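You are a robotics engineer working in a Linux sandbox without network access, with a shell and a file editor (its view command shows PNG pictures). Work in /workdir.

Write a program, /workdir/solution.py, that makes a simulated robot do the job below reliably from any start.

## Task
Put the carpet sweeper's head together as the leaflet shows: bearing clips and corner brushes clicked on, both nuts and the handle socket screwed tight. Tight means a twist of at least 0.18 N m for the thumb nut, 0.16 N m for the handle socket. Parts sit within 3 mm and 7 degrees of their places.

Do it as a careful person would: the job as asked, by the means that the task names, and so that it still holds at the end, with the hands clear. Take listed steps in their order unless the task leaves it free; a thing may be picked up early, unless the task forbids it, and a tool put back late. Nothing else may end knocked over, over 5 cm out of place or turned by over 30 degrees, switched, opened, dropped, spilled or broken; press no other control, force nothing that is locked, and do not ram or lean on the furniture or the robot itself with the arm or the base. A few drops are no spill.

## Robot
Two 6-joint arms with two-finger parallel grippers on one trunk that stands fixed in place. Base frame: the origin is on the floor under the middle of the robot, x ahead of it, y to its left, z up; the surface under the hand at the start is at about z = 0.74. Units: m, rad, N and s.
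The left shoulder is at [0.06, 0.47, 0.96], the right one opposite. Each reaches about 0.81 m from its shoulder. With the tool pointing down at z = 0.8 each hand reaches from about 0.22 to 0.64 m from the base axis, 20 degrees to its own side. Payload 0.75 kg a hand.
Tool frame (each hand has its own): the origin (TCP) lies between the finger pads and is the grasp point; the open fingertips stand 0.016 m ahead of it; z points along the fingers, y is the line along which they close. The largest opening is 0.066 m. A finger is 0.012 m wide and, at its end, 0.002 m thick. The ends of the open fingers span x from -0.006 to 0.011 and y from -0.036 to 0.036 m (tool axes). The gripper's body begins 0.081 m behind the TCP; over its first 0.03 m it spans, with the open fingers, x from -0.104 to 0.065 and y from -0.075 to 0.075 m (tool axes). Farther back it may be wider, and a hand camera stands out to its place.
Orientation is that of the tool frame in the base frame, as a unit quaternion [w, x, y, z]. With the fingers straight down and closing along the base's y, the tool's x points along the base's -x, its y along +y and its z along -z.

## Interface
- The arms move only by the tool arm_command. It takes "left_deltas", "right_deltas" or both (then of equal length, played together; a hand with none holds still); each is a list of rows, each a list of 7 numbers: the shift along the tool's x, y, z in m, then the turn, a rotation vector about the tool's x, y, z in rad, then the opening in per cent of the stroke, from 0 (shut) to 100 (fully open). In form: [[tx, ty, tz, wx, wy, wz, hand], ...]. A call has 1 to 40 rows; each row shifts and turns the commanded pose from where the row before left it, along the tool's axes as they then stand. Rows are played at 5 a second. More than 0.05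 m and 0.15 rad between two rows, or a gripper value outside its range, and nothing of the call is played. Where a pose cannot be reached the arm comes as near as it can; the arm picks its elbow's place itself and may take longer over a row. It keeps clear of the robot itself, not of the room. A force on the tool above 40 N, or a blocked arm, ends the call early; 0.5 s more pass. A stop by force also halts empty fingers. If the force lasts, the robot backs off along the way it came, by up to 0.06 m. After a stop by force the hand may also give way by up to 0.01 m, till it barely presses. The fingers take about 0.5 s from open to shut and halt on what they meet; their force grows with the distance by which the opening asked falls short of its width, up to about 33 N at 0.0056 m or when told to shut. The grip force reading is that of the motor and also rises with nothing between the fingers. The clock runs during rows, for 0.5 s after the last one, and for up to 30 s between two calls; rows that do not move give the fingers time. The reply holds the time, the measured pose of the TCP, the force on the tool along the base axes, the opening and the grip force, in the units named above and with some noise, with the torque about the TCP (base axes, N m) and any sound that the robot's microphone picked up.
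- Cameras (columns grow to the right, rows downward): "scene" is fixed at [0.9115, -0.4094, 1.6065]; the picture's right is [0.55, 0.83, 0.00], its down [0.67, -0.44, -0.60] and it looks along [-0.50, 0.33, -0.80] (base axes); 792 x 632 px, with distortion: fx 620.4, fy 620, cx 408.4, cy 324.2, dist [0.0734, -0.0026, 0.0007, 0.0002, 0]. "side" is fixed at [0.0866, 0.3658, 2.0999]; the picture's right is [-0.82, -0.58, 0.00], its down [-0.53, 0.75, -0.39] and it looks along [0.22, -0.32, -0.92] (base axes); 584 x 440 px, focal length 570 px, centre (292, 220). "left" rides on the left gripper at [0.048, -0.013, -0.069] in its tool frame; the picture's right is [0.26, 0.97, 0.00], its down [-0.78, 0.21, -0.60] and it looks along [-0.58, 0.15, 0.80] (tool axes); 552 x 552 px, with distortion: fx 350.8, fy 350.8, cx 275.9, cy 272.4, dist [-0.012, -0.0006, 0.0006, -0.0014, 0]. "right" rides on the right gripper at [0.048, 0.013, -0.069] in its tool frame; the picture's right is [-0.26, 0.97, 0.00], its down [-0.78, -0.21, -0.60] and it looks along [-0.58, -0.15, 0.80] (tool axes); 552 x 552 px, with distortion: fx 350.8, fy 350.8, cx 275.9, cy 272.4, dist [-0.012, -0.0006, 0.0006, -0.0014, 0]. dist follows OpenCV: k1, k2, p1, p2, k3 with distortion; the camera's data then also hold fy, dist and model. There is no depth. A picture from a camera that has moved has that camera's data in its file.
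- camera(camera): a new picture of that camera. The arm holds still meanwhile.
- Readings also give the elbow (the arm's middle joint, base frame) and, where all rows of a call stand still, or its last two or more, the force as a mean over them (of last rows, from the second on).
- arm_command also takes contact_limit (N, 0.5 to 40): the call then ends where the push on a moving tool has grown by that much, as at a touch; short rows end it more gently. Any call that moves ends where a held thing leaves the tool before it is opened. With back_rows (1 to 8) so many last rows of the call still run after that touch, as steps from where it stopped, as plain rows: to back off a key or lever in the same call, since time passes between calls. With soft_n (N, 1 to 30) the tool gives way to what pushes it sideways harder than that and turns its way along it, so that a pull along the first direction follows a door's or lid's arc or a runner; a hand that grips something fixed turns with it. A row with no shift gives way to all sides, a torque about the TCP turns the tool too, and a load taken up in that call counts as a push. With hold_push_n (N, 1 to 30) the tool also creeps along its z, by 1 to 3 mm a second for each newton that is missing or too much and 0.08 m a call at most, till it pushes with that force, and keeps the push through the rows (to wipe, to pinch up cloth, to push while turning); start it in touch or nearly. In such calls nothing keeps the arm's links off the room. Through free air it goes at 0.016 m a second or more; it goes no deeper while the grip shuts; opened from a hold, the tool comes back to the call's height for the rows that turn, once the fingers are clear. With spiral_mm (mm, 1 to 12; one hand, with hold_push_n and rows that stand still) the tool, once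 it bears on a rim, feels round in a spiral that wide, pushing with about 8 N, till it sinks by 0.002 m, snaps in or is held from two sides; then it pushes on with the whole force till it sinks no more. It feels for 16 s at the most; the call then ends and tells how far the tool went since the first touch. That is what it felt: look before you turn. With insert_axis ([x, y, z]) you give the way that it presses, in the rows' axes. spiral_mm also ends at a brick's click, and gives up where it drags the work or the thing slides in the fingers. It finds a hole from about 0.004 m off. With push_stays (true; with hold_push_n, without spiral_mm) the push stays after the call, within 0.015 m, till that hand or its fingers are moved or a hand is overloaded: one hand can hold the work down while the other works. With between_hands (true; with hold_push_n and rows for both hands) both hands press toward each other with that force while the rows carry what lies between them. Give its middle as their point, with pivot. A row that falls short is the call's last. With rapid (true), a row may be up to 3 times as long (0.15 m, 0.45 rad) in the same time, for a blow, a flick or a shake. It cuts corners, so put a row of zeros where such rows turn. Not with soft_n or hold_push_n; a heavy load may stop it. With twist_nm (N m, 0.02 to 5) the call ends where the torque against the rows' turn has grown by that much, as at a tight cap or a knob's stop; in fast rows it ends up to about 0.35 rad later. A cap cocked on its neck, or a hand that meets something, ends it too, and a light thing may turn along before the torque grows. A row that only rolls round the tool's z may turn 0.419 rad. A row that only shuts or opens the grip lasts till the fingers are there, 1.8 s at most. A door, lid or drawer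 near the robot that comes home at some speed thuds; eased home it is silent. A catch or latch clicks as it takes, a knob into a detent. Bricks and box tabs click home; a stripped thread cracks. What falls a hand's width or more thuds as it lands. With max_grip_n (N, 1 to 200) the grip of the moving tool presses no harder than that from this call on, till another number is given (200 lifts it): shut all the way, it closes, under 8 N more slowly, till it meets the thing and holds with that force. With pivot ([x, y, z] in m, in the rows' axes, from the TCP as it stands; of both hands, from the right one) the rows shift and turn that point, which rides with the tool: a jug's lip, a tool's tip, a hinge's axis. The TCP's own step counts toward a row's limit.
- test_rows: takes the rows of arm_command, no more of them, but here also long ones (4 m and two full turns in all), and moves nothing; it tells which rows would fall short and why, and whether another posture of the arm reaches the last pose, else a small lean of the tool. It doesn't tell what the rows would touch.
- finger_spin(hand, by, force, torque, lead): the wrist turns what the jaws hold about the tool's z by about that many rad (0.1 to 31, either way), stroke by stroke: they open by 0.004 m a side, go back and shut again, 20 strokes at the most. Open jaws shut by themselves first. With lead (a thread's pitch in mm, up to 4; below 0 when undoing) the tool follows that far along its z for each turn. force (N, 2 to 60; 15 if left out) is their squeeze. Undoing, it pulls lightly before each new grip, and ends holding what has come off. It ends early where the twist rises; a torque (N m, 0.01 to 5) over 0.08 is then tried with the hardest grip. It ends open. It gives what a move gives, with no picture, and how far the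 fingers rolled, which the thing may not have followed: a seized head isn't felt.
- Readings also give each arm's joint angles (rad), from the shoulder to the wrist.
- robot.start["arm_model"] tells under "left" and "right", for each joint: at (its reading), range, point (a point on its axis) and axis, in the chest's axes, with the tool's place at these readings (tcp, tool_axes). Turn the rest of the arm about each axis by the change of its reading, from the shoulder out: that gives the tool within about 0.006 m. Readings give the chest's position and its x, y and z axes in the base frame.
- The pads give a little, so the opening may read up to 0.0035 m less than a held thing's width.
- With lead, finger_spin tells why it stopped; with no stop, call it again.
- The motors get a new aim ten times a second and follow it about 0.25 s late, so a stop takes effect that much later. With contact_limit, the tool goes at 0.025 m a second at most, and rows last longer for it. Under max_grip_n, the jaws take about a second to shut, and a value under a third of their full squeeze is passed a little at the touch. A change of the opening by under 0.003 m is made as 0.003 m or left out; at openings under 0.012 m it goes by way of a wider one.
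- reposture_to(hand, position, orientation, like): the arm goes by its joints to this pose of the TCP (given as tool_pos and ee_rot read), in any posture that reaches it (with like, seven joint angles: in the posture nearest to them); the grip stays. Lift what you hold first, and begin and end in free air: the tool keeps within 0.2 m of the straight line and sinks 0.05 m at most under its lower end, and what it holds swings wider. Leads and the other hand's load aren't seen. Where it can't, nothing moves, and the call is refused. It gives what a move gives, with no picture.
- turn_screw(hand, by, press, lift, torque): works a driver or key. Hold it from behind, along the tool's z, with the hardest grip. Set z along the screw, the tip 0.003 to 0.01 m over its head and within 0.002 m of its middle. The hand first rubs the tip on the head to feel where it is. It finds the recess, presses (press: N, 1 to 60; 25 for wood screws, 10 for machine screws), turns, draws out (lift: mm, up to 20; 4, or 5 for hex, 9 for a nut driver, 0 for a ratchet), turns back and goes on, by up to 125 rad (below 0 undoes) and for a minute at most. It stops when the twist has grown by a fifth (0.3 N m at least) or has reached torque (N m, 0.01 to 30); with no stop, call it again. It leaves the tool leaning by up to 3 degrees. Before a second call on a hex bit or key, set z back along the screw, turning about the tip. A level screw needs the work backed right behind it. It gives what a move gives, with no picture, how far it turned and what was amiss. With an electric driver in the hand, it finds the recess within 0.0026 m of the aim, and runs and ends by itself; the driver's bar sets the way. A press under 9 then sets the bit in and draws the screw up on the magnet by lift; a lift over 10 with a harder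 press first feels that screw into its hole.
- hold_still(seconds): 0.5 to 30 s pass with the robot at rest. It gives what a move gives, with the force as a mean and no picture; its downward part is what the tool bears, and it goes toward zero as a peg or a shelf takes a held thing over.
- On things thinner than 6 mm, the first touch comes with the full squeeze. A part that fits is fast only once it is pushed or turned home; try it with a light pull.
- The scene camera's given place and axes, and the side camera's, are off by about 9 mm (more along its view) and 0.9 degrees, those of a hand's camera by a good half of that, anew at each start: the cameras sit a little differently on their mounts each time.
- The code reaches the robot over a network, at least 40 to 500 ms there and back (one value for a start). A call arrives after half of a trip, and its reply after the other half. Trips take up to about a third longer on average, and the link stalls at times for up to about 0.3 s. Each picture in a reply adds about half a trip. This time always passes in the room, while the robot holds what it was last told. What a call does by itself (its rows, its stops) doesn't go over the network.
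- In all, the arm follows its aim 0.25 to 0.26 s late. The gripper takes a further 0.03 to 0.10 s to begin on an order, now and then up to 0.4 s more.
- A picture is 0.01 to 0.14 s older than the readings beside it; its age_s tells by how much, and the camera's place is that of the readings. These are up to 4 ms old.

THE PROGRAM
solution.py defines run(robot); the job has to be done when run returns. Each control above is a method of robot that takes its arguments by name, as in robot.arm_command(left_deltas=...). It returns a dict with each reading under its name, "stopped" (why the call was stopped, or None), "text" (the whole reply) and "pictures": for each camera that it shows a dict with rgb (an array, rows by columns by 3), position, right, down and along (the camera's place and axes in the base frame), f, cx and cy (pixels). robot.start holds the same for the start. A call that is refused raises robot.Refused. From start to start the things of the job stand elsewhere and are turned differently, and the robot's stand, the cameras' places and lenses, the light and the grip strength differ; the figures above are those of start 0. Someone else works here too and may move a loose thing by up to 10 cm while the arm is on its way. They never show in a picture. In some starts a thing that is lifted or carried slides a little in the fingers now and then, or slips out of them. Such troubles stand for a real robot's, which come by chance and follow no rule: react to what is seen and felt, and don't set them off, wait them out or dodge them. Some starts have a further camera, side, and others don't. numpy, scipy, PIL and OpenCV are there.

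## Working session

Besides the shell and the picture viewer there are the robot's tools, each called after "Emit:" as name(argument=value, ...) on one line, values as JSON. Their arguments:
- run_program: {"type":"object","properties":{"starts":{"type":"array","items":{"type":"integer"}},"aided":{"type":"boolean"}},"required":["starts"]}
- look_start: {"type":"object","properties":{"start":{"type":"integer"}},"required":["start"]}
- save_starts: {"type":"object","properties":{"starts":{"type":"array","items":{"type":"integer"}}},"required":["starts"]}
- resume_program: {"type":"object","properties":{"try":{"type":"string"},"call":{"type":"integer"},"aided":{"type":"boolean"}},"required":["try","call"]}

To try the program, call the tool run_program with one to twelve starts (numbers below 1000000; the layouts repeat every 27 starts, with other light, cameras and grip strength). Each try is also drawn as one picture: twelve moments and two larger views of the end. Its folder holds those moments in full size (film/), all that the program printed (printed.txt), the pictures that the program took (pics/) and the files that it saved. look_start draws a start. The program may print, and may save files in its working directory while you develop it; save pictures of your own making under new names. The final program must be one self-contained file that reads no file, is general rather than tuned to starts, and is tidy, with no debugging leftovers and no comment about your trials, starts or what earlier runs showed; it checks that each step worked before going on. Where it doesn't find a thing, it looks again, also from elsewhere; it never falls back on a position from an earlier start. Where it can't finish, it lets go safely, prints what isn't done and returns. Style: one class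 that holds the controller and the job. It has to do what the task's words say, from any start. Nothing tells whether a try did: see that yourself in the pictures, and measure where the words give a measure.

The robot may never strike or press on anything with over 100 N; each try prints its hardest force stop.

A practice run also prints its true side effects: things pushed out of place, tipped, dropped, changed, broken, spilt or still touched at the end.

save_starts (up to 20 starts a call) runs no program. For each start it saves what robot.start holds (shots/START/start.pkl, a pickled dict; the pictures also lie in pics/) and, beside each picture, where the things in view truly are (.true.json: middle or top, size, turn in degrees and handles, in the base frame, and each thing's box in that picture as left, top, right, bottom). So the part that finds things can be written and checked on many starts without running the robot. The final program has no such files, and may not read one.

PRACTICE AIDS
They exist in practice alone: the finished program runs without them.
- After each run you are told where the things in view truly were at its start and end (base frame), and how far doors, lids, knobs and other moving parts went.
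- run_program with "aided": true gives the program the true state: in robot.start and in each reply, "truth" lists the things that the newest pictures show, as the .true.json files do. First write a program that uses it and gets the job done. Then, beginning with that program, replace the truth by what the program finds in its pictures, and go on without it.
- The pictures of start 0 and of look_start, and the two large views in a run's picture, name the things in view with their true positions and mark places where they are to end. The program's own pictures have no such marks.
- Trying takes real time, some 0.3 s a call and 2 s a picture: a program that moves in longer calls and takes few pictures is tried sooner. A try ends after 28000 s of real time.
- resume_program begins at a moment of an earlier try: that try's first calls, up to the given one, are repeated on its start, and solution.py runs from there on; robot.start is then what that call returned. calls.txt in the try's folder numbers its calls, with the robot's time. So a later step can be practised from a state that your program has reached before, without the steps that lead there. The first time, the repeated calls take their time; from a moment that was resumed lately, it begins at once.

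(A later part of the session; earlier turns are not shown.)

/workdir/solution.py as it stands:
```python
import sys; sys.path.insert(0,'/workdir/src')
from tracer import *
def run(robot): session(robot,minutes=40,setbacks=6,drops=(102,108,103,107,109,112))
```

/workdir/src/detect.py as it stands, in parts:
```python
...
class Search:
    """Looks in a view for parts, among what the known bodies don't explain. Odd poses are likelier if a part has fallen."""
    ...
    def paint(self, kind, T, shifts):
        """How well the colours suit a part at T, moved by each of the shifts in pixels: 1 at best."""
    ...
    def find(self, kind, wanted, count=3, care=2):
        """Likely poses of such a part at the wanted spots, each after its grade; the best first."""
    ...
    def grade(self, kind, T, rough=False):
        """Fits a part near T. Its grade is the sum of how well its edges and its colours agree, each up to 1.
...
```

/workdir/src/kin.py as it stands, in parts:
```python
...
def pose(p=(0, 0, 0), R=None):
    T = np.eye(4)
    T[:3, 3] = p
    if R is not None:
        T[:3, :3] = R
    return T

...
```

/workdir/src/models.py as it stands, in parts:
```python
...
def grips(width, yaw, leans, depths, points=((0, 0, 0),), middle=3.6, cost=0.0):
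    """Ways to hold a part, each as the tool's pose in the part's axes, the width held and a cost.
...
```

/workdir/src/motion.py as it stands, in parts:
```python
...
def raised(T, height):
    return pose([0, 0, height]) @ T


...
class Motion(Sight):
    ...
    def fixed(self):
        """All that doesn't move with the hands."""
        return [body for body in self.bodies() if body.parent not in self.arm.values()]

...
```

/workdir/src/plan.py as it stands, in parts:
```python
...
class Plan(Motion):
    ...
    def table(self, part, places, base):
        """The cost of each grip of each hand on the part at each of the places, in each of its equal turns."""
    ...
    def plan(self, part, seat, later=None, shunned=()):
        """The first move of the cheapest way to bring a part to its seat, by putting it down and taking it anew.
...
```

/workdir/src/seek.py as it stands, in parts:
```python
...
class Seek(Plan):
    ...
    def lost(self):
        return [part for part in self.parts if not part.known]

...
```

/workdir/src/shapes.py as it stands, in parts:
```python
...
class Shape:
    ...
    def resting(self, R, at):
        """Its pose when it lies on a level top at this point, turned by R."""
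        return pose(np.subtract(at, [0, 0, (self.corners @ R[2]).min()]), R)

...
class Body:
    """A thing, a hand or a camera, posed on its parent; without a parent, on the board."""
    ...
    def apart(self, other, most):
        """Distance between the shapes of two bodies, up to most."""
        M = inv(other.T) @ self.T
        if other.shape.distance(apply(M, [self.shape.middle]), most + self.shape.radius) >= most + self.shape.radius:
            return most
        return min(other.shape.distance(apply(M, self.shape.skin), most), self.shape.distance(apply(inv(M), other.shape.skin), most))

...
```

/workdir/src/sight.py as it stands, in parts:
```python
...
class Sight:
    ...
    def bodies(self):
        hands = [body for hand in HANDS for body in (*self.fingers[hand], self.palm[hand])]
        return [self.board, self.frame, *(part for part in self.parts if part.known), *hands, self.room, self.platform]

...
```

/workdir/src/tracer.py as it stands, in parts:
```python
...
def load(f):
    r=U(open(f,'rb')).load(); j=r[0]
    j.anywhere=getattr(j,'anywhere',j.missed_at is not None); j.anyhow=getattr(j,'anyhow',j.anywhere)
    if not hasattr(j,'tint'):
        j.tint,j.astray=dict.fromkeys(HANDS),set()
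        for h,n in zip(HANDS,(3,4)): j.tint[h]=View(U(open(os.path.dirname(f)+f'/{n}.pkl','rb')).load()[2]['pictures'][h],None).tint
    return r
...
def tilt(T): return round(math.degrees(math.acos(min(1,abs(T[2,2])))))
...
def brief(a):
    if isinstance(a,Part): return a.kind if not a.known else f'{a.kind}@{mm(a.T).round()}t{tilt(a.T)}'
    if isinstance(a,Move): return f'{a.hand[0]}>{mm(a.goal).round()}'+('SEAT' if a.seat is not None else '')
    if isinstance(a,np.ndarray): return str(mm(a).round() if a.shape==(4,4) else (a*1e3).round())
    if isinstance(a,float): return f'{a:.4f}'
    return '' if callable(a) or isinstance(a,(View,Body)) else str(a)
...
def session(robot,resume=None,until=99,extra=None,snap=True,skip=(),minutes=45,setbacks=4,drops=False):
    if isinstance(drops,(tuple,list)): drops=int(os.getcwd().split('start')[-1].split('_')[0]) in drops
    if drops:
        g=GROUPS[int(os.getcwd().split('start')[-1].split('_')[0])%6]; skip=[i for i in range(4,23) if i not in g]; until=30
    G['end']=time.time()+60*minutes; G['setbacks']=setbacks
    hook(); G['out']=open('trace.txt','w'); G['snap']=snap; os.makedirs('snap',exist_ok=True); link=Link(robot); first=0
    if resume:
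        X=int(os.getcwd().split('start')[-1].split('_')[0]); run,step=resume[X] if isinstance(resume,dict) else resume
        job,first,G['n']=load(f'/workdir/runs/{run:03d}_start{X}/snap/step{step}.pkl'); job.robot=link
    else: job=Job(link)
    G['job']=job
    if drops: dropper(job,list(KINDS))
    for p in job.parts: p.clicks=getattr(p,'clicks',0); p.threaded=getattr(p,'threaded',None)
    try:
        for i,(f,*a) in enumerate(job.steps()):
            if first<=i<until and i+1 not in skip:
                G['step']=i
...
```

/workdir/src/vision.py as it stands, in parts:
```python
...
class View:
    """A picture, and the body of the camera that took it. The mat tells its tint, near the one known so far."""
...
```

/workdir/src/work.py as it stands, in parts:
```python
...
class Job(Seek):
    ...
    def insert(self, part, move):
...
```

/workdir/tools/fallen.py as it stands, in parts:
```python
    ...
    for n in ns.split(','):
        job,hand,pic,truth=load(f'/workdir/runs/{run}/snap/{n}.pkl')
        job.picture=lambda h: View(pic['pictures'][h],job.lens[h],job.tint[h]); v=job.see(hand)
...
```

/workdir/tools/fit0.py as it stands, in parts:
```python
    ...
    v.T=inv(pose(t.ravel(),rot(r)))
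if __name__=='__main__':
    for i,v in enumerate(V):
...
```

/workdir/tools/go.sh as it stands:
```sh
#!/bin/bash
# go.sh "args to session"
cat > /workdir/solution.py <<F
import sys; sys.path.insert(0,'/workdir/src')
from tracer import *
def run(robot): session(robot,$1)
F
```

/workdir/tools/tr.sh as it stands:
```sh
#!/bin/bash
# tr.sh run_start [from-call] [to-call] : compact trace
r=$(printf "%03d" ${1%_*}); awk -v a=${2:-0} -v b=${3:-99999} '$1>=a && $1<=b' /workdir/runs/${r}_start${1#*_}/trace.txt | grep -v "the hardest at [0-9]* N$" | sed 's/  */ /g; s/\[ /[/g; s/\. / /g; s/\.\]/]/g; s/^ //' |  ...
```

```bash
cd /workdir; for d in runs/0*; do n=$(ls $d/snap 2>/dev/null | wc -l); [ $n -gt 0 ] && echo -n "${d#runs/}:$n "; done; echo; ls runs/*/snap/step1.pkl | wc -l; ls runs/*/trace.txt | wc -l; cat tools/build.py; nproc; free -g | head -2
```

```text
016_start8:1 017_start0:1 017_start5:1 017_start7:1 018_start0:3 018_start5:3 018_start7:3 019_start7:7 020_start7:6 022_start7:1 023_start0:457 023_start5:481 023_start7:270 025_start0:82 027_start0:1 030_start0:1 032_start0:89 033_start101:341 033_start102:93 033_start103:203 033_start104:165 033_start106:102 033_start109:358 033_start110:337 033_start111:354 033_start114:335 033_start116:344 036_start108:26 036_start112:155 036_start113:20 036_start115:22 036_start117:24 036_start118:29 036_start119:25 036_start120:22 036_start121:23 036_start122:23 036_start123:24 036_start124:22 
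32
47
"""Joins the modules into one file with one class for controller and job."""
import re,sys
ORDER='kin shapes models vision belief detect sight motion plan seek work'.split()
TITLE=dict(kin='Geometry and the arms',shapes='Shapes',models='The sweeper and its board, in mm',vision='Pictures',belief='What is known of all poses',detect='Finding parts',sight='The robot and its job')
PART=dict(sight='Seeing',motion='Moving',plan='Choosing grips and places',seek='Searching',work='The job')
HEAD=open('/workdir/src/head.txt').read()
top,body,init=[],[],[]
for m in ORDER:
    s=open(f'/workdir/src/{m}.py').read()
    s=re.sub(r'^(import|from) .*\n','',s,flags=re.M)
    s=re.sub(r'^ *self\.told = .*\n','',s,flags=re.M)
    if m in PART:
        s,c=re.split(r'^class (?:Sight|Motion|Plan|Seek|Job)\b.*\n',s,flags=re.M)
        i=re.match(r'    def __init__.*\n((?:        .*\n)+)\n',c)
        if i: init.append(i[1].replace('        super().__init__(robot)\n','')); c=c[i.end():]
        body.append(f'    # {PART[m]}\n\n'+c.strip('\n'))
    if m=='kin': s=re.sub(r'\n\n(?=def |UPPER)','\n\n\n',s)
    if s.strip(): top.append((f'# ---- {TITLE[m]}\n\n' if m in TITLE else '')+s.strip('\n'))
cls='class Job:\n    """The controller of the two arms, and the job."""\n\n    def __init__(self, robot):\n'+''.join(init)+'\n'+'\n\n'.join(body)
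open(sys.argv[1] if len(sys.argv)>1 else '/workdir/solution.py','w').write(HEAD+'\n\n'+'\n\n\n'.join(top+[cls,'def run(robot):\n    Job(robot).run()'])+'\n')
2
               total        used        free      shared  buff/cache   available
Mem:               3           0           3           0           0           3
```

```bash
cd /workdir
cat > tools/pickstat.py <<'E'
import sys,re,glob; sys.path.insert(0,'/workdir/src')
from tracer import *
def replay(run,n):
    job,hand,pic,truth=load(f'{run}/snap/{n}.pkl')
    job.picture=lambda h: View(pic['pictures'][h],job.lens[h],job.tint[h])
    return job,hand,job.see(hand),truth
if __name__=='__main__':
  for run in sorted(glob.glob('/workdir/runs/'+sys.argv[2]))[int(sys.argv[1])::2]:
    if not os.path.exists(run+'/trace.txt'): continue
    L=open(run+'/trace.txt').read().split('\n'); want=False
    for l in L:
        w=l.split()
        if len(w)>2 and w[2]=='pick': want=True
        elif want and len(w)>2 and w[2]=='see':
            want=False
            try: job,hand,view,_=replay(run,int(w[0]))
            except Exception as e: print('skip',run,w[0],repr(e)[:60]); continue
            p=job.focus; t=time.process_time()
            s=Search(view,[b for b in job.bodies() if b is not p],True)
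            g,T=s.grade(p.kind,p.T); pa=s.paint(p.kind,p.T,np.zeros((1,2)))[0]; t1=time.process_time()-t
            f=s.find(p.kind,lambda P:np.linalg.norm((P-p.T[:3,3])[...,:2],axis=-1)<p.shape.radius+.025,1,3)
            b=f[0] if f else (0,p.T)
            print('RIVAL' if b[0]>max(g+.1,1) else 'ok',run[-3:],w[0],p.kind,'placed',int(view.placed),'sup %.2f paint %.2f grade %.2f best %.2f'%(p.support or 0,pa,g,b[0]),'d %.0f'%(1e3*math.dist(b[1][:3,3],p.T[:3,3])),'ang %.0f'%np.degrees(np.arccos(np.clip(b[1][:3,2]@p.T[:3,2],-1,1))),'cpu %.1f %.1f'%(t1,time.process_time()-t),flush=True)
E
(timeout 500 python tools/pickstat.py 0 '033*' > /tmp/p0.txt 2>&1 & timeout 500 python tools/pickstat.py 1 '033*' > /tmp/p1.txt 2>&1; wait); cat /tmp/p?.txt | wc -l; cat /tmp/p?.txt | grep -v "^ok" | head -30; cat /tmp/p?.txt | grep -E "roller|wheel" | sort -k4,4 -s | head -50
```

```text
235
RIVAL 106 132 brush placed 1 sup 0.70 paint 0.16 grade 0.85 best 1.07 d 5 ang 94 cpu 0.2 0.7
RIVAL 106 214 roller placed 1 sup 0.82 paint 0.48 grade 1.14 best 1.25 d 2 ang 28 cpu 0.3 0.6
RIVAL 111 193 roller placed 1 sup 0.78 paint 0.52 grade 1.18 best 1.29 d 2 ang 21 cpu 0.3 0.6
ok 101 177 roller placed 1 sup 0.79 paint 0.48 grade 1.27 best 1.20 d 13 ang 19 cpu 0.3 0.6
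ok 103 219 roller placed 1 sup 0.80 paint 0.48 grade 1.20 best 1.22 d 5 ang 2 cpu 0.3 0.6
RIVAL 106 214 roller placed 1 sup 0.82 paint 0.48 grade 1.14 best 1.25 d 2 ang 28 cpu 0.3 0.6
ok 110 207 roller placed 1 sup 0.81 paint 0.63 grade 1.31 best 1.35 d 6 ang 1 cpu 0.3 0.4
ok 114 213 roller placed 1 sup 0.82 paint 0.47 grade 1.26 best 1.17 d 20 ang 21 cpu 0.3 0.6
ok 104 228 roller placed 1 sup 0.83 paint 0.50 grade 1.20 best 1.29 d 11 ang 11 cpu 0.3 0.6
ok 109 197 roller placed 1 sup 0.82 paint 0.48 grade 1.23 best 1.30 d 6 ang 2 cpu 0.3 0.4
RIVAL 111 193 roller placed 1 sup 0.78 paint 0.52 grade 1.18 best 1.29 d 2 ang 21 cpu 0.3 0.6
ok 116 161 roller placed 1 sup 0.83 paint 0.34 grade 1.12 best 1.12 d 4 ang 3 cpu 0.3 0.6
ok 101 323 wheel placed 1 sup 0.68 paint 0.60 grade 1.25 best 1.27 d 0 ang 12 cpu 0.3 1.6
ok 101 344 wheel placed 1 sup 0.68 paint 0.55 grade 1.19 best 1.19 d 1 ang 12 cpu 0.2 1.4
ok 101 364 wheel placed 1 sup 0.66 paint 0.53 grade 1.16 best 1.18 d 0 ang 61 cpu 0.2 1.5
ok 101 385 wheel placed 1 sup 0.68 paint 0.55 grade 1.20 best 1.22 d 1 ang 37 cpu 0.2 0.9
ok 103 363 wheel placed 1 sup 0.59 paint 0.66 grade 1.21 best 1.23 d 1 ang 36 cpu 0.3 1.6
ok 103 383 wheel placed 1 sup 0.63 paint 0.60 grade 1.20 best 1.22 d 1 ang 65 cpu 0.2 1.4
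ok 103 406 wheel placed 1 sup 0.61 paint 0.61 grade 1.21 best 1.23 d 0 ang 11 cpu 0.2 1.4
ok 103 428 wheel placed 1 sup 0.61 paint 0.63 grade 1.19 best 1.21 d 1 ang 0 cpu 0.2 1.3
ok 110 317 wheel placed 1 sup 0.66 paint 0.58 grade 1.22 best 1.24 d 1 ang 7 cpu 0.3 1.6
ok 110 338 wheel placed 1 sup 0.68 paint 0.53 grade 1.19 best 1.21 d 1 ang 6 cpu 0.3 1.5
ok 110 361 wheel placed 1 sup 0.69 paint 0.54 grade 1.20 best 1.21 d 0 ang 65 cpu 0.2 1.5
ok 110 384 wheel placed 1 sup 0.68 paint 0.59 grade 1.24 best 1.27 d 1 ang 7 cpu 0.2 1.1
ok 114 361 wheel placed 1 sup 0.63 paint 0.70 grade 1.29 best 1.31 d 1 ang 0 cpu 0.3 0.8
ok 114 382 wheel placed 1 sup 0.68 paint 0.64 grade 1.29 best 1.30 d 0 ang 82 cpu 0.2 1.4
ok 114 405 wheel placed 1 sup 0.67 paint 0.60 grade 1.24 best 1.25 d 0 ang 95 cpu 0.2 1.5
ok 114 428 wheel placed 1 sup 0.67 paint 0.61 grade 1.24 best 1.25 d 1 ang 1 cpu 0.2 1.5
ok 104 386 wheel placed 1 sup 0.69 paint 0.68 grade 1.34 best 1.36 d 1 ang 0 cpu 0.3 0.8
ok 104 407 wheel placed 1 sup 0.71 paint 0.68 grade 1.37 best 1.36 d 1 ang 0 cpu 0.2 0.7
ok 104 429 wheel placed 1 sup 0.71 paint 0.65 grade 1.33 best 1.34 d 1 ang 1 cpu 0.2 0.7
ok 104 452 wheel placed 1 sup 0.69 paint 0.62 grade 1.30 best 1.31 d 1 ang 0 cpu 0.2 0.6
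ok 109 327 wheel placed 1 sup 0.64 paint 0.69 grade 1.28 best 1.31 d 1 ang 13 cpu 0.3 1.4
ok 109 350 wheel placed 1 sup 0.67 paint 0.68 grade 1.32 best 1.33 d 1 ang 0 cpu 0.2 0.7
ok 109 375 wheel placed 1 sup 0.68 paint 0.71 grade 1.36 best 1.37 d 1 ang 1 cpu 0.2 0.6
ok 109 399 wheel placed 1 sup 0.66 paint 0.68 grade 1.31 best 1.32 d 1 ang 8 cpu 0.2 1.0
ok 111 382 wheel placed 1 sup 0.66 paint 0.65 grade 1.29 best 1.32 d 1 ang 1 cpu 0.3 1.2
ok 111 404 wheel placed 1 sup 0.66 paint 0.70 grade 1.32 best 1.37 d 1 ang 9 cpu 0.2 1.0
ok 111 425 wheel placed 1 sup 0.68 paint 0.72 grade 1.37 best 1.38 d 1 ang 36 cpu 0.2 1.1
ok 111 449 wheel placed 1 sup 0.65 paint 0.70 grade 1.30 best 1.31 d 1 ang 1 cpu 0.2 0.7
ok 116 303 wheel placed 1 sup 0.67 paint 0.62 grade 1.27 best 1.29 d 1 ang 0 cpu 0.3 1.6
ok 116 328 wheel placed 1 sup 0.70 paint 0.57 grade 1.23 best 1.24 d 0 ang 36 cpu 0.2 1.4
ok 116 349 wheel placed 1 sup 0.69 paint 0.56 grade 1.22 best 1.23 d 1 ang 7 cpu 0.2 1.4
ok 116 370 wheel placed 1 sup 0.67 paint 0.54 grade 1.17 best 1.18 d 1 ang 1 cpu 0.2 0.9
```

```bash
cd /workdir; cat > /tmp/e9.py <<'E'
import sys,re; sys.path.insert(0,'/workdir/tools'); from sub import sub
sub('work','''        search = Search(view, [body for body in self.bodies() if body is not part], True)
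''','''        if (part.support or 0) > 0.55 and any(math.dist(T[:3, 3], part.T[:3, 3]) < 0.005 for T in KINDS[part.kind].cradles):
            return
        search = Search(view, [body for body in self.bodies() if body is not part], True)
''')
sub('models','''    lean: how far the hand may lean at the seat.
''','''    lean: how far the hand may lean at the seat. rolls: turns about its y after which it is the same, too.
''')
sub('models',"holds, cradles=()):","holds, cradles=(), rolls=(0,)):")
sub('models',"np.array([pose(R=rz(2 * np.pi * i / fold)) for i in range(fold)])","np.array([pose(R=rz(2 * np.pi * i / fold) @ ry(math.radians(roll))) for roll in rolls for i in range(fold)])")
sub('models',"""grips(14.6, 0, 45, (-10.5,)) + grips(46, 90, 90, (4,), cost=4), [(-30.5, y, 25) for y in (-220, -278, -336, -394)]),""","""grips(14.6, 0, 0, (-10.5,)) + grips(46, 90, 90, (4, 1), cost=4),
                  [(-30.5, y, 25) for y in (-220, -278, -336, -394)], range(0, 360, 15)),""")
sub('plan',"""        upright = -(places[1] @ kind.grips)[:, 2, 2] > math.cos(kind.lean + 0.05)
        costs[1, ..., ~upright] = np.inf
        onward = costs if later is None else self.table(part, places, later)
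        onward[1, ..., ~upright] = np.inf
""","""        onward = costs if later is None else self.table(part, places, later)
        leaning = -(places[1] @ kind.turns[:, None] @ kind.grips)[..., 2, 2] < math.cos(kind.lean + 0.05)
        costs[1][:, leaning] = onward[1][:, leaning] = np.inf
""")
sub('sight','''        if part.kind in ('roller', 'wheel'):
            T = T @ pose(R=ry(math.atan2(T[2, 0], T[2, 2])))
''','''        if part.kind == 'roller':
            T = T @ pose(R=ry(math.atan2(T[2, 0], T[2, 2])))
''')
E
python /tmp/e9.py; cat > /tmp/t.py <<'E'
import sys; sys.argv=['x']; sys.path[:0]=['/workdir/src','/workdir/tools']
from dry import *
f=sorted(glob.glob('/workdir/runs/033_*/snap/step6.pkl'))[0]
j=load(f)[0]; w=[p for p in j.parts if p.kind=='wheel'][1]; seat=KINDS['wheel'].seats[0]; rng=np.random.default_rng(0)
t=time.process_time(); m=j.plan(w,seat); print(brief(m),tilt(w.T@m.grip),tilt(m.goal@m.grip),time.process_time()-t)
res=[]
while len(res)<40:
    xy=rng.uniform([-.12,-.43],[.11,-.12]); T=w.shape.resting(rz(rng.uniform(0,7))@rx(math.radians(68))@ry(rng.uniform(0,7)),[*xy,0]); w.local=raised(T,.0005)
    if min(w.apart(o,.003) for o in j.fixed() if o not in (w,j.board,j.room))<.001 or Body('',raised(T,.004),shape=w.shape).apart(j.board,.003)<.002: continue
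    t=time.process_time(); m=j.plan(w,seat); res.append(m is not None); print((xy*1e3).round(),m is not None,'%.1f'%(time.process_time()-t),end='; ')
print(np.mean(res))
E
python /tmp/t.py
```

```text
r>[31. 84. 27.]SEAT 0 15 0.042194489
[  27. -346.] False 0.1; [  67. -147.] False 0.1; [   5. -140.] True 0.1; [  77. -420.] False 0.1; [  22. -311.] True 0.1; [ -89. -206.] True 0.1; [  -8. -154.] True 0.2; [ -30. -154.] True 0.1; [-101. -172.] True 0.1; [  82. -412.] False 0.2; [  54. -276.] True 0.1; [ -94. -204.] True 0.1; [-111. -203.] True 0.1; [  45. -425.] False 0.0; [  94. -410.] False 0.0; [ -27. -148.] True 0.1; [ -24. -173.] False 0.1; [-102. -228.] True 0.1; [  58. -334.] True 0.1; [  83. -272.] False 0.2; [  78. -353.] False 0.0; [   9. -251.] True 0.1; [-119. -190.] True 0.1; [  13. -243.] True 0.2; [-106. -205.] True 0.1; [  81. -284.] True 0.1; [  35. -331.] True 0.1; [ -75. -179.] True 0.1; [-105. -171.] False 0.1; [ 109. -188.] False 0.1; [  64. -330.] True 0.1; [ -88. -212.] True 0.1; [  74. -299.] True 0.1; [  11. -401.] True 0.2; [ 109. -321.] False 0.0; [  53. -294.] True 0.1; [  47. -343.] False 0.1; [  40. -328.] False 0.1; [-117. -209.] True 0.1; [  21. -407.] True 0.1; 0.65
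```

```bash
cd /workdir; (timeout 300 python tools/dry.py 0 0 1 110 102 2>&1 | tail -5 | cut -c1-250) & timeout 300 python tools/dry.py 1 0 1 110 102 2>&1 | tail -5 | cut -c1-250; wait; tools/go.sh "minutes=100,setbacks=7"
```

```text
110 1 OK 28 picks 27s DRAG DRAG
102 1 OK 28 picks 36s DRAG DRAG
```

Emit:
run_program(starts=[205,204,206,207,208,209,210,211], aided=true)

```text
start 205: the program ran to its end; ended at 1761 s after 922 calls; force stops 0; side effects: none; picture: runs/040_start205/film.png
truly, at the start (base frame, m): brush roller middle [0.62, -0.335, 0.773], turned 0.0 degrees; sweeper wheel middle [0.529, -0.245, 0.773], turned 0.0 degrees; sweeper wheel middle [0.529, -0.303, 0.773], turned 0.0 degrees; fluff pan middle [0.422, 0.315, 0.771], turned -90.0 degrees; brush comb middle [0.415, 0.135, 0.771], turned -90.0 degrees; sweeper wheel middle [0.529, -0.361, 0.773], turned 0.0 degrees; sweeper wheel middle [0.529, -0.419, 0.773], turned 0.0 degrees; fluff pan middle [0.337, 0.321, 0.771], turned 56.0 degrees; brush comb middle [0.355, 0.135, 0.771], turned -90.0 degrees; sweeper hood middle [0.582, 0.248, 0.772], turned -81.0 degrees; handle yoke middle [0.415, -0.085, 0.775], turned 0.0 degrees; bearing clip middle [0.415, -0.303, 0.752], turned -2.0 degrees; corner brush middle [0.344, -0.108, 0.759], turned 94.0 degrees; thumb nut middle [0.301, 0.207, 0.747], turned -174.0 degrees; bearing clip middle [0.395, -0.219, 0.752], turned -11.0 degrees; corner brush middle [0.449, -0.428, 0.759], turned -135.0 degrees
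truly, at the end (base frame, m): brush roller middle [0.48, -0.2, 0.775], turned -1.0 degrees; sweeper wheel middle [0.513, -0.115, 0.775], turned -2.0 degrees; sweeper wheel middle [0.449, -0.115, 0.775], turned -1.0 degrees; fluff pan middle [0.532, -0.199, 0.783], turned 88.0 degrees; brush comb middle [0.339, -0.04, 0.771], turned 89.0 degrees; sweeper wheel middle [0.51, -0.286, 0.775], turned 0.0 degrees; sweeper wheel middle [0.446, -0.285, 0.775], turned -1.0 degrees; fluff pan middle [0.428, -0.201, 0.783], turned -91.0 degrees; brush comb middle [0.278, -0.036, 0.771], turned -91.0 degrees; sweeper hood middle [0.508, 0.072, 0.772], turned -82.0 degrees; handle yoke middle [0.333, -0.257, 0.775], turned -1.0 degrees; bearing clip middle [0.478, -0.272, 0.79], turned 90.0 degrees; corner brush middle [0.366, -0.536, 0.759], turned 33.0 degrees; thumb nut middle [0.287, -0.165, 0.755], turned 109.0 degrees; bearing clip middle [0.481, -0.129, 0.79], turned 89.0 degrees; corner brush middle [0.35, -0.599, 0.759], turned -136.0 degrees
Setback: the comb does not sit right.
Setback: the comb does not go in.
Setback: the comb does not sit right.
Setback: the comb does not go in.
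Setback: the comb does not go in.
Setback: the comb has turned in the fingers.
Setback: the comb does not go in.

start 204: the program ran to its end; ended at 1823 s after 1090 calls; force stops 0; side effects: none; picture: runs/040_start204/film.png
truly, at the start (base frame, m): brush roller middle [0.62, -0.285, 0.773], turned 0.0 degrees; sweeper wheel middle [0.529, -0.195, 0.773], turned 0.0 degrees; sweeper wheel middle [0.529, -0.253, 0.773], turned 0.0 degrees; fluff pan middle [0.422, 0.365, 0.771], turned -90.0 degrees; brush comb middle [0.415, 0.185, 0.771], turned -90.0 degrees; sweeper wheel middle [0.529, -0.311, 0.773], turned 0.0 degrees; sweeper wheel middle [0.529, -0.369, 0.773], turned 0.0 degrees; fluff pan middle [0.3, 0.354, 0.763], turned 91.0 degrees; brush comb middle [0.355, 0.185, 0.771], turned -90.0 degrees; sweeper hood middle [0.57, 0.325, 0.772], turned -90.0 degrees; handle yoke middle [0.415, -0.035, 0.775], turned 0.0 degrees; bearing clip middle [0.52, -0.143, 0.752], turned -120.0 degrees; corner brush middle [0.36, -0.19, 0.759], turned 39.0 degrees; thumb nut middle [0.301, 0.065, 0.747], turned -33.0 degrees; bearing clip middle [0.577, -0.156, 0.752], turned -50.0 degrees; corner brush middle [0.391, -0.368, 0.759], turned 86.0 degrees
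truly, at the end (base frame, m): brush roller middle [0.559, 0.023, 0.775], turned 180.0 degrees; sweeper wheel middle [0.591, 0.109, 0.775], turned 0.0 degrees; sweeper wheel middle [0.527, 0.109, 0.775], turned 0.0 degrees; fluff pan middle [0.509, 0.026, 0.783], turned -90.0 degrees; brush comb middle [0.585, 0.024, 0.785], turned 90.0 degrees; sweeper wheel middle [0.59, -0.062, 0.775], turned 0.0 degrees; sweeper wheel middle [0.526, -0.061, 0.775], turned -1.0 degrees; fluff pan middle [0.61, 0.023, 0.783], turned 89.0 degrees; brush comb middle [0.532, 0.024, 0.785], turned -90.0 degrees; sweeper hood middle [0.558, 0.023, 0.799], turned 90.0 degrees; handle yoke middle [0.558, 0.023, 0.841], turned 89.0 degrees; bearing clip middle [0.558, -0.048, 0.79], turned 90.0 degrees; corner brush middle [0.478, -0.102, 0.774], turned 80.0 degrees; thumb nut middle [0.479, 0.025, 0.839], turned -111.0 degrees; bearing clip middle [0.559, 0.095, 0.79], turned -90.0 degrees; corner brush middle [0.48, 0.152, 0.774], turned -37.0 degrees

start 206: the program ran to its end; ended at 1904 s after 1114 calls; force stops 0; side effects: none; picture: runs/040_start206/film.png
truly, at the start (base frame, m): brush roller middle [0.67, -0.335, 0.773], turned 0.0 degrees; sweeper wheel middle [0.58, -0.245, 0.773], turned 0.0 degrees; sweeper wheel middle [0.58, -0.303, 0.773], turned 0.0 degrees; fluff pan middle [0.472, 0.315, 0.771], turned -90.0 degrees; brush comb middle [0.465, 0.135, 0.771], turned -90.0 degrees; sweeper wheel middle [0.58, -0.361, 0.773], turned 0.0 degrees; sweeper wheel middle [0.58, -0.419, 0.773], turned 0.0 degrees; fluff pan middle [0.382, 0.358, 0.771], turned 80.0 degrees; brush comb middle [0.405, 0.135, 0.771], turned -90.0 degrees;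 sweeper hood middle [0.62, 0.275, 0.772], turned -90.0 degrees; handle yoke middle [0.465, -0.085, 0.775], turned 0.0 degrees; bearing clip middle [0.462, -0.258, 0.752], turned 138.0 degrees; corner brush middle [0.497, -0.344, 0.759], turned -6.0 degrees; thumb nut middle [0.361, 0.171, 0.749], turned -101.0 degrees; bearing clip middle [0.524, -0.206, 0.752], turned 126.0 degrees; corner brush middle [0.492, -0.422, 0.759], turned -82.0 degrees
truly, at the end (base frame, m): brush roller middle [0.607, -0.026, 0.775], turned 0.0 degrees; sweeper wheel middle [0.64, 0.059, 0.775], turned 0.0 degrees; sweeper wheel middle [0.576, 0.058, 0.775], turned 0.0 degrees; fluff pan middle [0.66, -0.026, 0.783], turned -90.0 degrees; brush comb middle [0.635, -0.027, 0.785], turned -90.0 degrees; sweeper wheel middle [0.639, -0.111, 0.775], turned 0.0 degrees; sweeper wheel middle [0.575, -0.111, 0.775], turned -1.0 degrees; fluff pan middle [0.557, -0.027, 0.783], turned -90.0 degrees; brush comb middle [0.58, -0.027, 0.785], turned -90.0 degrees; sweeper hood middle [0.608, -0.027, 0.799], turned -90.0 degrees; handle yoke middle [0.607, -0.026, 0.841], turned 90.0 degrees; bearing clip middle [0.608, -0.098, 0.79], turned 90.0 degrees; corner brush middle [0.528, 0.101, 0.774], turned -175.0 degrees; thumb nut middle [0.688, -0.027, 0.839], turned 33.0 degrees; bearing clip middle [0.608, 0.045, 0.79], turned 90.0 degrees; corner brush middle [0.527, -0.153, 0.774], turned -25.0 degrees
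Setback: stopped in row 11 (right hand): the held thing left the tool; the commanded pose is now the measured one.
Setback: the nut was missed.

start 207: the program ran to its end; ended at 1561 s after 1048 calls; force stops 0; side effects: none; picture: runs/040_start207/film.png
truly, at the start (base frame, m): brush roller middle [0.62, -0.335, 0.773], turned 0.0 degrees; sweeper wheel middle [0.529, -0.245, 0.773], turned 0.0 degrees; sweeper wheel middle [0.529, -0.303, 0.773], turned 0.0 degrees; fluff pan middle [0.417, 0.334, 0.771], turned 92.0 degrees; brush comb middle [0.415, 0.135, 0.771], turned -90.0 degrees; sweeper wheel middle [0.529, -0.361, 0.773], turned 0.0 degrees; sweeper wheel middle [0.529, -0.419, 0.773], turned 0.0 degrees; fluff pan middle [0.324, 0.338, 0.771], turned 68.0 degrees; brush comb middle [0.355, 0.135, 0.771], turned -90.0 degrees; sweeper hood middle [0.569, 0.289, 0.772], turned 3.0 degrees; handle yoke middle [0.415, -0.085, 0.775], turned 0.0 degrees; bearing clip middle [0.48, -0.282, 0.752], turned 153.0 degrees; corner brush middle [0.329, -0.349, 0.759], turned -130.0 degrees; thumb nut middle [0.37, 0.031, 0.755], turned -96.0 degrees; bearing clip middle [0.422, -0.243, 0.752], turned -43.0 degrees; corner brush middle [0.414, -0.408, 0.759], turned -121.0 degrees
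truly, at the end (base frame, m): brush roller middle [0.555, -0.032, 0.775], turned 0.0 degrees; sweeper wheel middle [0.587, 0.053, 0.775], turned 0.0 degrees; sweeper wheel middle [0.524, 0.053, 0.775], turned 1.0 degrees; fluff pan middle [0.504, -0.031, 0.783], turned -90.0 degrees; brush comb middle [0.582, -0.032, 0.785], turned -90.0 degrees; sweeper wheel middle [0.587, -0.117, 0.775], turned 0.0 degrees; sweeper wheel middle [0.523, -0.117, 0.775], turned 0.0 degrees; fluff pan middle [0.609, -0.033, 0.783], turned 90.0 degrees; brush comb middle [0.529, -0.032, 0.785], turned -90.0 degrees; sweeper hood middle [0.555, -0.033, 0.799], turned -90.0 degrees; handle yoke middle [0.555, -0.032, 0.841], turned 90.0 degrees; bearing clip middle [0.556, 0.039, 0.79], turned 90.0 degrees; thumb nut middle [0.476, -0.032, 0.839], turned 62.0 degrees; corner brush middle [0.476, -0.159, 0.774], turned -19.0 degrees; thumb nut middle [0.636, -0.032, 0.839], turned -140.0 degrees; handle socket middle [0.555, -0.032, 0.884], turned 157.0 degrees
Setback: the clip is not where it was.

start 208: the program ran to its end; ended at 1484 s after 1034 calls; force stops 0; side effects: none; picture: runs/040_start208/film.png
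truly, at the start (base frame, m): brush roller middle [0.67, -0.335, 0.773], turned 0.0 degrees; sweeper wheel middle [0.579, -0.245, 0.773], turned 0.0 degrees; sweeper wheel middle [0.579, -0.303, 0.773], turned 0.0 degrees; fluff pan middle [0.482, 0.346, 0.771], turned -112.0 degrees; brush comb middle [0.465, 0.135, 0.771], turned -90.0 degrees; sweeper wheel middle [0.579, -0.361, 0.773], turned 0.0 degrees; sweeper wheel middle [0.579, -0.419, 0.773], turned 0.0 degrees; fluff pan middle [0.402, 0.315, 0.771], turned -90.0 degrees; brush comb middle [0.405, 0.135, 0.771], turned -90.0 degrees; sweeper hood middle [0.697, 0.32, 0.772], turned -82.0 degrees; handle yoke middle [0.465, -0.085, 0.775], turned 0.0 degrees; bearing clip middle [0.588, -0.203, 0.752], turned -81.0 degrees; corner brush middle [0.374, -0.393, 0.759], turned -101.0 degrees; thumb nut middle [0.542, 0.142, 0.755], turned -102.0 degrees; bearing clip middle [0.453, -0.211, 0.752], turned 163.0 degrees; corner brush middle [0.456, -0.371, 0.759], turned -156.0 degrees
truly, at the end (base frame, m): brush roller middle [0.611, -0.028, 0.775], turned 0.0 degrees; sweeper wheel middle [0.643, 0.057, 0.775], turned 0.0 degrees; sweeper wheel middle [0.579, 0.057, 0.775], turned 0.0 degrees; fluff pan middle [0.662, -0.029, 0.783], turned 90.0 degrees; brush comb middle [0.639, -0.029, 0.785], turned -90.0 degrees; sweeper wheel middle [0.643, -0.113, 0.775], turned 0.0 degrees; sweeper wheel middle [0.579, -0.113, 0.775], turned 0.0 degrees; fluff pan middle [0.559, -0.029, 0.783], turned -90.0 degrees; brush comb middle [0.584, -0.029, 0.785], turned -90.0 degrees; sweeper hood middle [0.61, -0.029, 0.799], turned -90.0 degrees; handle yoke middle [0.61, -0.028, 0.841], turned 90.0 degrees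; bearing clip middle [0.612, 0.044, 0.79], turned 90.0 degrees; corner brush middle [0.532, 0.1, 0.774], turned -178.0 degrees; thumb nut middle [0.691, -0.028, 0.839], turned -63.0 degrees; bearing clip middle [0.611, -0.099, 0.79], turned 90.0 degrees; corner brush middle [0.531, -0.154, 0.774], turned 146.0 degrees

start 209: the program ran to its end; ended at 1819 s after 1178 calls; force stops 0; side effects: none; picture: runs/040_start209/film.png
truly, at the start (base frame, m): brush roller middle [0.62, -0.335, 0.773], turned 0.0 degrees; sweeper wheel middle [0.529, -0.245, 0.773], turned 0.0 degrees; sweeper wheel middle [0.529, -0.303, 0.773], turned 0.0 degrees; fluff pan middle [0.422, 0.315, 0.771], turned -90.0 degrees; brush comb middle [0.415, 0.135, 0.771], turned -90.0 degrees; sweeper wheel middle [0.529, -0.361, 0.773], turned 0.0 degrees; sweeper wheel middle [0.529, -0.419, 0.773], turned 0.0 degrees; fluff pan middle [0.303, 0.392, 0.768], turned 83.0 degrees; brush comb middle [0.355, 0.135, 0.771], turned -90.0 degrees; sweeper hood middle [0.585, 0.316, 0.772], turned 94.0 degrees; handle yoke middle [0.415, -0.085, 0.775], turned 0.0 degrees; bearing clip middle [0.464, -0.247, 0.752], turned 90.0 degrees; corner brush middle [0.314, -0.343, 0.757], turned -29.0 degrees; thumb nut middle [0.363, 0.031, 0.755], turned 99.0 degrees; bearing clip middle [0.388, -0.33, 0.752], turned -4.0 degrees; corner brush middle [0.373, -0.413, 0.759], turned 87.0 degrees
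truly, at the end (base frame, m): brush roller middle [0.557, -0.024, 0.775], turned 0.0 degrees; sweeper wheel middle [0.589, 0.06, 0.775], turned 0.0 degrees; sweeper wheel middle [0.525, 0.06, 0.775], turned 0.0 degrees; fluff pan middle [0.504, -0.026, 0.783], turned -90.0 degrees; brush comb middle [0.584, -0.026, 0.785], turned -90.0 degrees; sweeper wheel middle [0.589, -0.11, 0.775], turned 1.0 degrees; sweeper wheel middle [0.525, -0.11, 0.775], turned -1.0 degrees; fluff pan middle [0.608, -0.026, 0.783], turned 90.0 degrees; brush comb middle [0.53, -0.025, 0.785], turned -90.0 degrees; sweeper hood middle [0.556, -0.026, 0.799], turned -90.0 degrees; handle yoke middle [0.557, -0.025, 0.841], turned 90.0 degrees; bearing clip middle [0.557, 0.046, 0.79], turned 90.0 degrees; corner brush middle [0.478, 0.102, 0.774], turned 47.0 degrees; thumb nut middle [0.477, -0.025, 0.839], turned -126.0 degrees; bearing clip middle [0.557, -0.097, 0.79], turned 90.0 degrees; corner brush middle [0.477, -0.152, 0.774], turned 179.0 degrees
Setback: the right arm does not reach.

start 210: the program ran to its end; ended at 1473 s after 773 calls; force stops 0; side effects: none; picture: runs/040_start210/film.png
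truly, at the start (base frame, m): brush roller middle [0.67, -0.285, 0.773], turned 0.0 degrees; sweeper wheel middle [0.58, -0.195, 0.773], turned 0.0 degrees; sweeper wheel middle [0.58, -0.253, 0.773], turned 0.0 degrees; fluff pan middle [0.472, 0.365, 0.771], turned -90.0 degrees; brush comb middle [0.465, 0.185, 0.771], turned -90.0 degrees; sweeper wheel middle [0.58, -0.311, 0.773], turned 0.0 degrees; sweeper wheel middle [0.58, -0.369, 0.773], turned 0.0 degrees; fluff pan middle [0.402, 0.365, 0.771], turned -90.0 degrees; brush comb middle [0.405, 0.185, 0.771], turned -90.0 degrees; sweeper hood middle [0.62, 0.325, 0.772], turned -90.0 degrees; handle yoke middle [0.465, -0.035, 0.775], turned 0.0 degrees; bearing clip middle [0.484, -0.23, 0.752], turned -34.0 degrees; corner brush middle [0.39, -0.292, 0.759], turned -70.0 degrees; thumb nut middle [0.361, 0.003, 0.749], turned 79.0 degrees; bearing clip middle [0.724, -0.259, 0.752], turned -106.0 degrees; corner brush middle [0.503, -0.307, 0.759], turned -155.0 degrees
truly, at the end (base frame, m): brush roller middle [0.456, -0.146, 0.775], turned -7.0 degrees; sweeper wheel middle [0.497, -0.066, 0.775], turned -7.0 degrees; sweeper wheel middle [0.433, -0.058, 0.775], turned 174.0 degrees; fluff pan middle [0.508, -0.152, 0.783], turned -97.0 degrees; brush comb middle [0.481, -0.151, 0.785], turned 83.0 degrees; sweeper wheel middle [0.477, -0.235, 0.775], turned -7.0 degrees; sweeper wheel middle [0.414, -0.228, 0.775], turned -7.0 degrees; fluff pan middle [0.403, -0.142, 0.783], turned 83.0 degrees; brush comb middle [0.331, 0.028, 0.771], turned 83.0 degrees; sweeper hood middle [0.5, 0.149, 0.772], turned -97.0 degrees; handle yoke middle [0.303, -0.19, 0.775], turned -7.0 degrees; bearing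 clip middle [0.447, -0.218, 0.79], turned 83.0 degrees; corner brush middle [0.334, -0.329, 0.759], turned -109.0 degrees; thumb nut middle [0.411, -0.305, 0.755], turned -62.0 degrees; bearing clip middle [0.464, -0.076, 0.79], turned -97.0 degrees; corner brush middle [0.302, -0.457, 0.759], turned -158.0 degrees
Setback: the comb has turned in the fingers.
Setback: the comb lies otherwise than it seemed.
Setback: the comb is not where it was.
Setback: the comb does not go in.
Setback: stopped in row 3 (right hand): the held thing left the tool; the commanded pose is now the measured one.
Setback: the comb does not go in.
Setback: the comb has turned in the fingers.

start 211: the program ran to its end; ended at 1913 s after 1044 calls; force stops 0; side effects: none; picture: runs/040_start211/film.png
truly, at the start (base frame, m): brush roller middle [0.62, -0.285, 0.773], turned 0.0 degrees; sweeper wheel middle [0.529, -0.195, 0.773], turned 0.0 degrees; sweeper wheel middle [0.529, -0.253, 0.773], turned 0.0 degrees; fluff pan middle [0.432, 0.421, 0.771], turned 83.0 degrees; brush comb middle [0.415, 0.185, 0.771], turned -90.0 degrees; sweeper wheel middle [0.529, -0.311, 0.773], turned 0.0 degrees; sweeper wheel middle [0.529, -0.369, 0.773], turned 0.0 degrees; fluff pan middle [0.334, 0.354, 0.771], turned 58.0 degrees; brush comb middle [0.355, 0.185, 0.771], turned -90.0 degrees; sweeper hood middle [0.57, 0.325, 0.772], turned -90.0 degrees; handle yoke middle [0.415, -0.035, 0.775], turned 0.0 degrees; bearing clip middle [0.471, -0.219, 0.752], turned -47.0 degrees; corner brush middle [0.354, -0.281, 0.759], turned 113.0 degrees; thumb nut middle [0.311, 0.18, 0.749], turned 140.0 degrees; bearing clip middle [0.471, -0.254, 0.752], turned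 -58.0 degrees; corner brush middle [0.371, -0.364, 0.759], turned 133.0 degrees
truly, at the end (base frame, m): brush roller middle [0.56, 0.022, 0.775], turned 0.0 degrees; sweeper wheel middle [0.592, 0.107, 0.775], turned 0.0 degrees; sweeper wheel middle [0.528, 0.107, 0.775], turned 0.0 degrees; fluff pan middle [0.611, 0.022, 0.783], turned 90.0 degrees; brush comb middle [0.587, 0.022, 0.785], turned 90.0 degrees; sweeper wheel middle [0.591, -0.063, 0.775], turned 0.0 degrees; sweeper wheel middle [0.527, -0.063, 0.775], turned 0.0 degrees; fluff pan middle [0.509, 0.023, 0.783], turned 90.0 degrees; brush comb middle [0.532, 0.022, 0.785], turned -90.0 degrees; sweeper hood middle [0.559, 0.021, 0.799], turned -90.0 degrees; handle yoke middle [0.559, 0.021, 0.841], turned 90.0 degrees; bearing clip middle [0.559, -0.05, 0.79], turned 90.0 degrees; corner brush middle [0.479, -0.104, 0.774], turned -155.0 degrees; thumb nut middle [0.48, 0.023, 0.839], turned -87.0 degrees; corner brush middle [0.48, 0.149, 0.774], turned 16.0 degrees; thumb nut middle [0.64, 0.021, 0.839], turned -7.0 degrees
Setback: the nut was missed.
```

```bash
cd /workdir; mkdir -p keep; for d in runs/040_*; do cp $d/trace.txt keep/$(basename $d).txt; done; W=170 tools/tr.sh 40_205 | awk '/== step 12/{f=1} f' | head -75
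```

```text
500 907 == step 12 call 500
500 907 install comb [26 0 38]
500 907 plan comb@[-146 160 23]t3 r>[26 -0 38]SEAT lean 3 0 goal tilt 0 cpu 0.1
500 907 insert comb@[-146 160 23]t3 r>[26 -0 38]SEAT
500 907 pick comb@[-146 160 23]t3 r>[26 -0 38]SEAT
503 914 see r S0.76 b0.81 f0.64 comb s0.81 [-146 160 23] t3
504 916 shift r miss [0.6 0.1 -0.1] F [1 2 4] w21.8 
505 916 see r S0.74 b0.79 f0.64 comb s0.64 [-146 160 23] t3
506 918 shift r miss [-0.1 0.1 0.5] F [2 1 3] w21.8 
507 918 see r S0.72 b0.79 f0.61 comb s0.61 [-146 160 23] t3
508 920 grip r 0.0 -> 6.0
509 923 shift r miss [0.3 0.5 1.8] F [-0 -1 -5] w6.0 
512 927 see r S0.65 b0.81 f0.60 comb s0.65 err [-1.5 -0.1 46.3] [-2.4 0 -0.2] in hand [25.9 -0 23.7]
513 930 shift r miss [-0.3 1 -0.5] F [3 1 3] w6.0 [-0.2 1 19.8] [-0.1 -0.1 0.3]
514 930 see r S0.67 b0.82 f0.70 comb s0.72 err [-0.5 0.7 19.7] [-0.6 -0.1 0.2] in hand [25.7 -0 23.4]
515 932 shift r miss [-0.6 1.6 0.9] F [12 8 -2] w6.0 [-0.7 1.6 21 ] [0.2 0 -0.1]
516 932 see r S0.65 b0.81 f0.65 comb s0.72 err [-0.5 2.2 21.8] [-0.2 -0.1 0 ] in hand [25.5 -0 23.3]
516 932 feel right comb@[25 2 60]t0 [26 0 38] 0.0177 0.0014
518 939 see r S0.72 b0.79 f0.73 comb s0.78 err [-0.6 -1.8 12.1] [-0.3 0.2 -0.2] in hand [25.4 -0 23.3]
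519 942 shift r miss [-0.1 -1.3 0.2] F [-1 -2 6] w6.0 [-0.3 -1.3 6.3] [-0.1 0.1 -0.2]
520 944 shift r miss [-0.6 0.2 1.7] F [0 0 7] w6.0 [-0.6 0.2 2.1] [-0 -0.2 -0.1]
521 945 shift r miss [0.4 0.9 2.2] F [-13 -6 6] w6.0 [0.4 0.9 1.2] [-0 -0.2 -0.1]
522 945 see r S0.69 b0.81 f0.64 comb s0.77 err [0.3 -0.2 2.4] [-3 -0.2 -0.2] in hand [26.4 0.1 22 ]
522 945 feel right comb@[26 -1 40]t3 [26 0 38] 0.0060 0.0020
524 954 shift r miss [0.4 -0.1 2.2] F [2 1 10] w6.0 [0.4 -0.1 1.2] [-0 -0.1 -0.2]
525 954 see r S0.68 b0.76 f0.59 comb s0.76 err [0.2 0.1 1.8] [-1.3 -0.1 -0.3] in hand [25.9 0.1 21.5]
526 954 see r S0.67 b0.76 f0.60 comb s0.75 err [0.2 0.5 2 ] [-1.8 -0.1 -0.4] in hand [25.5 0.2 21.4] pan:0.43
526 954 release comb@[26 -0 40]t2 r>[26 -0 38]SEAT 
527 957 grip r 17.0 -> 16.9
528 960 shift r miss [0.9 -0.2 1.3] F [-1 0 -4] w16.9 
529 960 see r S0.70 b0.82 f0.60 comb s0.84 err [0.1 -1.1 1.9] [-2 -0.1 -0.1]
529 960 TROUBLE the comb does not sit right
529 960 withdraw
531 963 seek
531 963 install comb [26 0 38]
531 963 plan comb@[26 -2 40]t2 r>[26 -0 38]SEAT lean 2 0 goal tilt 0 cpu 0.0
531 963 insert comb@[26 -2 40]t2 r>[26 -0 38]SEAT
531 963 pick comb@[26 -2 40]t2 r>[26 -0 38]SEAT
534 966 see r S0.73 b0.79 f0.66 comb s0.85 err [0 -1.3 2.2] [-2.2 -0.1 -0.1]
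535 968 shift r miss [0.6 -0.2 -0.2] F [1 1 4] w13.0 
536 968 see r S0.72 b0.77 f0.70 comb s0.84 err [-0.1 -1.4 2.4] [-2.3 -0.1 -0.1]
537 971 shift r miss [0.5 0.9 1.3] F [2 1 5] w13.0 
538 971 see r S0.70 b0.80 f0.64 comb s0.82 err [-0.1 -1.4 2.6] [-2.5 -0.3 -0.1]
539 973 grip r 0.0 -> 6.0
540 976 shift r miss [0.1 0.3 1.4] F [-0 -1 -5] w6.0 [-0.9 -1.1 44 ] [-2.5 -0.2 -0.3]
543 978 see r S0.67 b0.80 f0.64 comb s0.72 err [-0.6 0.7 46 ] [-0.3 -0.3 0.1] in hand [3.8 0 26.2]
544 981 shift r miss [-0.2 1.6 1 ] F [2 2 3] w6.0 [-0.3 1.6 21.2] [-0 0.2 0.3]
545 981 see r S0.69 b0.81 f0.66 comb s0.76 err [-0.2 1.4 21.1] [-0 0.1 0.3] in hand [3.8 0 26.1]
546 983 shift r miss [-0.5 0.5 -0.4] F [3 1 2] w6.0 [-0.6 0.5 19.8] [-0 0.1 0.3]
547 983 see r S0.66 b0.79 f0.70 comb s0.76 err [-0.6 0.6 19.8] [0.1 0.1 0.3] in hand [3.8 0 26.3]
547 983 feel right comb@[25 -0 58]t0 [26 0 38] 0.0177 0.0014
549 990 see r S0.71 b0.78 f0.68 comb s0.78 err [-1 -2.3 10.5] [-0.5 0.2 -0.1] in hand [3.8 0 26.3]
550 993 shift r miss [-0.4 -1.1 -1.2] F [2 0 6] w6.0 [-0.5 -1.3 3.4] [-0.4 0.1 -0 ]
551 994 shift r miss [-0 -0.4 3.3] F [-1 -1 12] w6.0 [0 -0.5 2.4] [-0.4 -0.1 0.1]
552 994 see r S0.72 b0.79 f0.68 comb s0.78 err [-0.3 -1.8 3 ] [-2.7 -0 -0.1] in hand [5.1 0.1 25.8]
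552 994 feel right comb@[26 -2 41]t3 [26 0 38] 0.0063 0.0020
554 1004 shift r miss [-0.5 -0.7 3.7] F [-7 -5 9] w6.0 [-0.5 -0.7 2.7] [0 -0.1 -0.1]
555 1004 see r S0.70 b0.82 f0.71 comb s0.78 err [-0.6 -1.7 2.6] [-2.1 -0.2 -0.1] in hand [6 0 26]
555 1004 feel right comb@[25 -2 40]t2 [26 0 38] 0.0052 0.0030
557 1013 shift r miss [0.4 0.2 3.6] F [2 0 16] w6.0 [0.6 0.2 2.6] [-0.1 -0.4 -0.2]
558 1013 see r S0.66 b0.78 f0.68 comb s0.83 err [0.3 -0.7 2.4] [-2.1 -0.3 -0.2] in hand [6.3 0.1 25.9]
559 1015 shift r miss [-1.1 0.4 -0.1] F [7 4 -5] w6.0 [-1.1 0.3 20.2] [-0.2 0 0.2]
560 1015 see r S0.63 b0.79 f0.69 comb s0.76 err [-1.2 -0.1 20.4] [-0.5 0 0.1] in hand [6.1 0.1 25.8]
561 1017 shift r miss [-0.4 0.7 -0.3] F [8 5 1] w6.0 [-0.3 0.7 19.9] [-0 -0.3 0.3]
562 1017 see r S0.69 b0.80 f0.65 comb s0.81 err [-0.1 0.5 20.2] [-0.3 -0.3 0.3] in hand [6 0.1 25.7]
562 1017 feel right comb@[26 -0 58]t0 [26 0 38] 0.0177 0.0019
564 1025 see r S0.67 b0.77 f0.68 comb s0.78 err [-0.7 -1.2 8.7] [-0.5 0.3 -0.1] in hand [6 0.1 25.8]
565 1027 shift r miss [-0.4 0.4 -0.4] F [-1 -2 6] w6.0 [-0.5 0.2 2.4] [-0.4 0.1 0 ]
566 1029 shift r miss [0.7 0.5 3.1] F [3 1 16] w6.0 [0.6 0.5 2.1] [0 0.1 -0.1]
567 1029 see r S0.70 b0.74 f0.59 comb s0.83 err [0.3 -1.1 3.5] [-2.9 0.2 -0 ] in hand [7.3 0.3 24.4]
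567 1029 feel right comb@[26 -2 41]t3 [26 0 38] 0.0071 0.0020
569 1038 shift r miss [0.8 -0.4 4.3] F [1 -2 17] w6.0 [0.8 -0.4 3.3] [-0.1 -0.1 0.1]
570 1038 see r S0.65 b0.67 f0.52 comb s0.82 err [0.3 -1.6 3.6] [-2.7 -0.2 0 ] in hand [8.4 0.3 23.8]
570 1038 feel right comb@[26 -2 41]t3 [26 0 38] 0.0069 0.0030
572 1047 shift r miss [0.5 -0.7 4.3] F [-2 -6 17] w6.0 [0.5 -0.7 3.3] [-0.1 -0.1 0 ]
```

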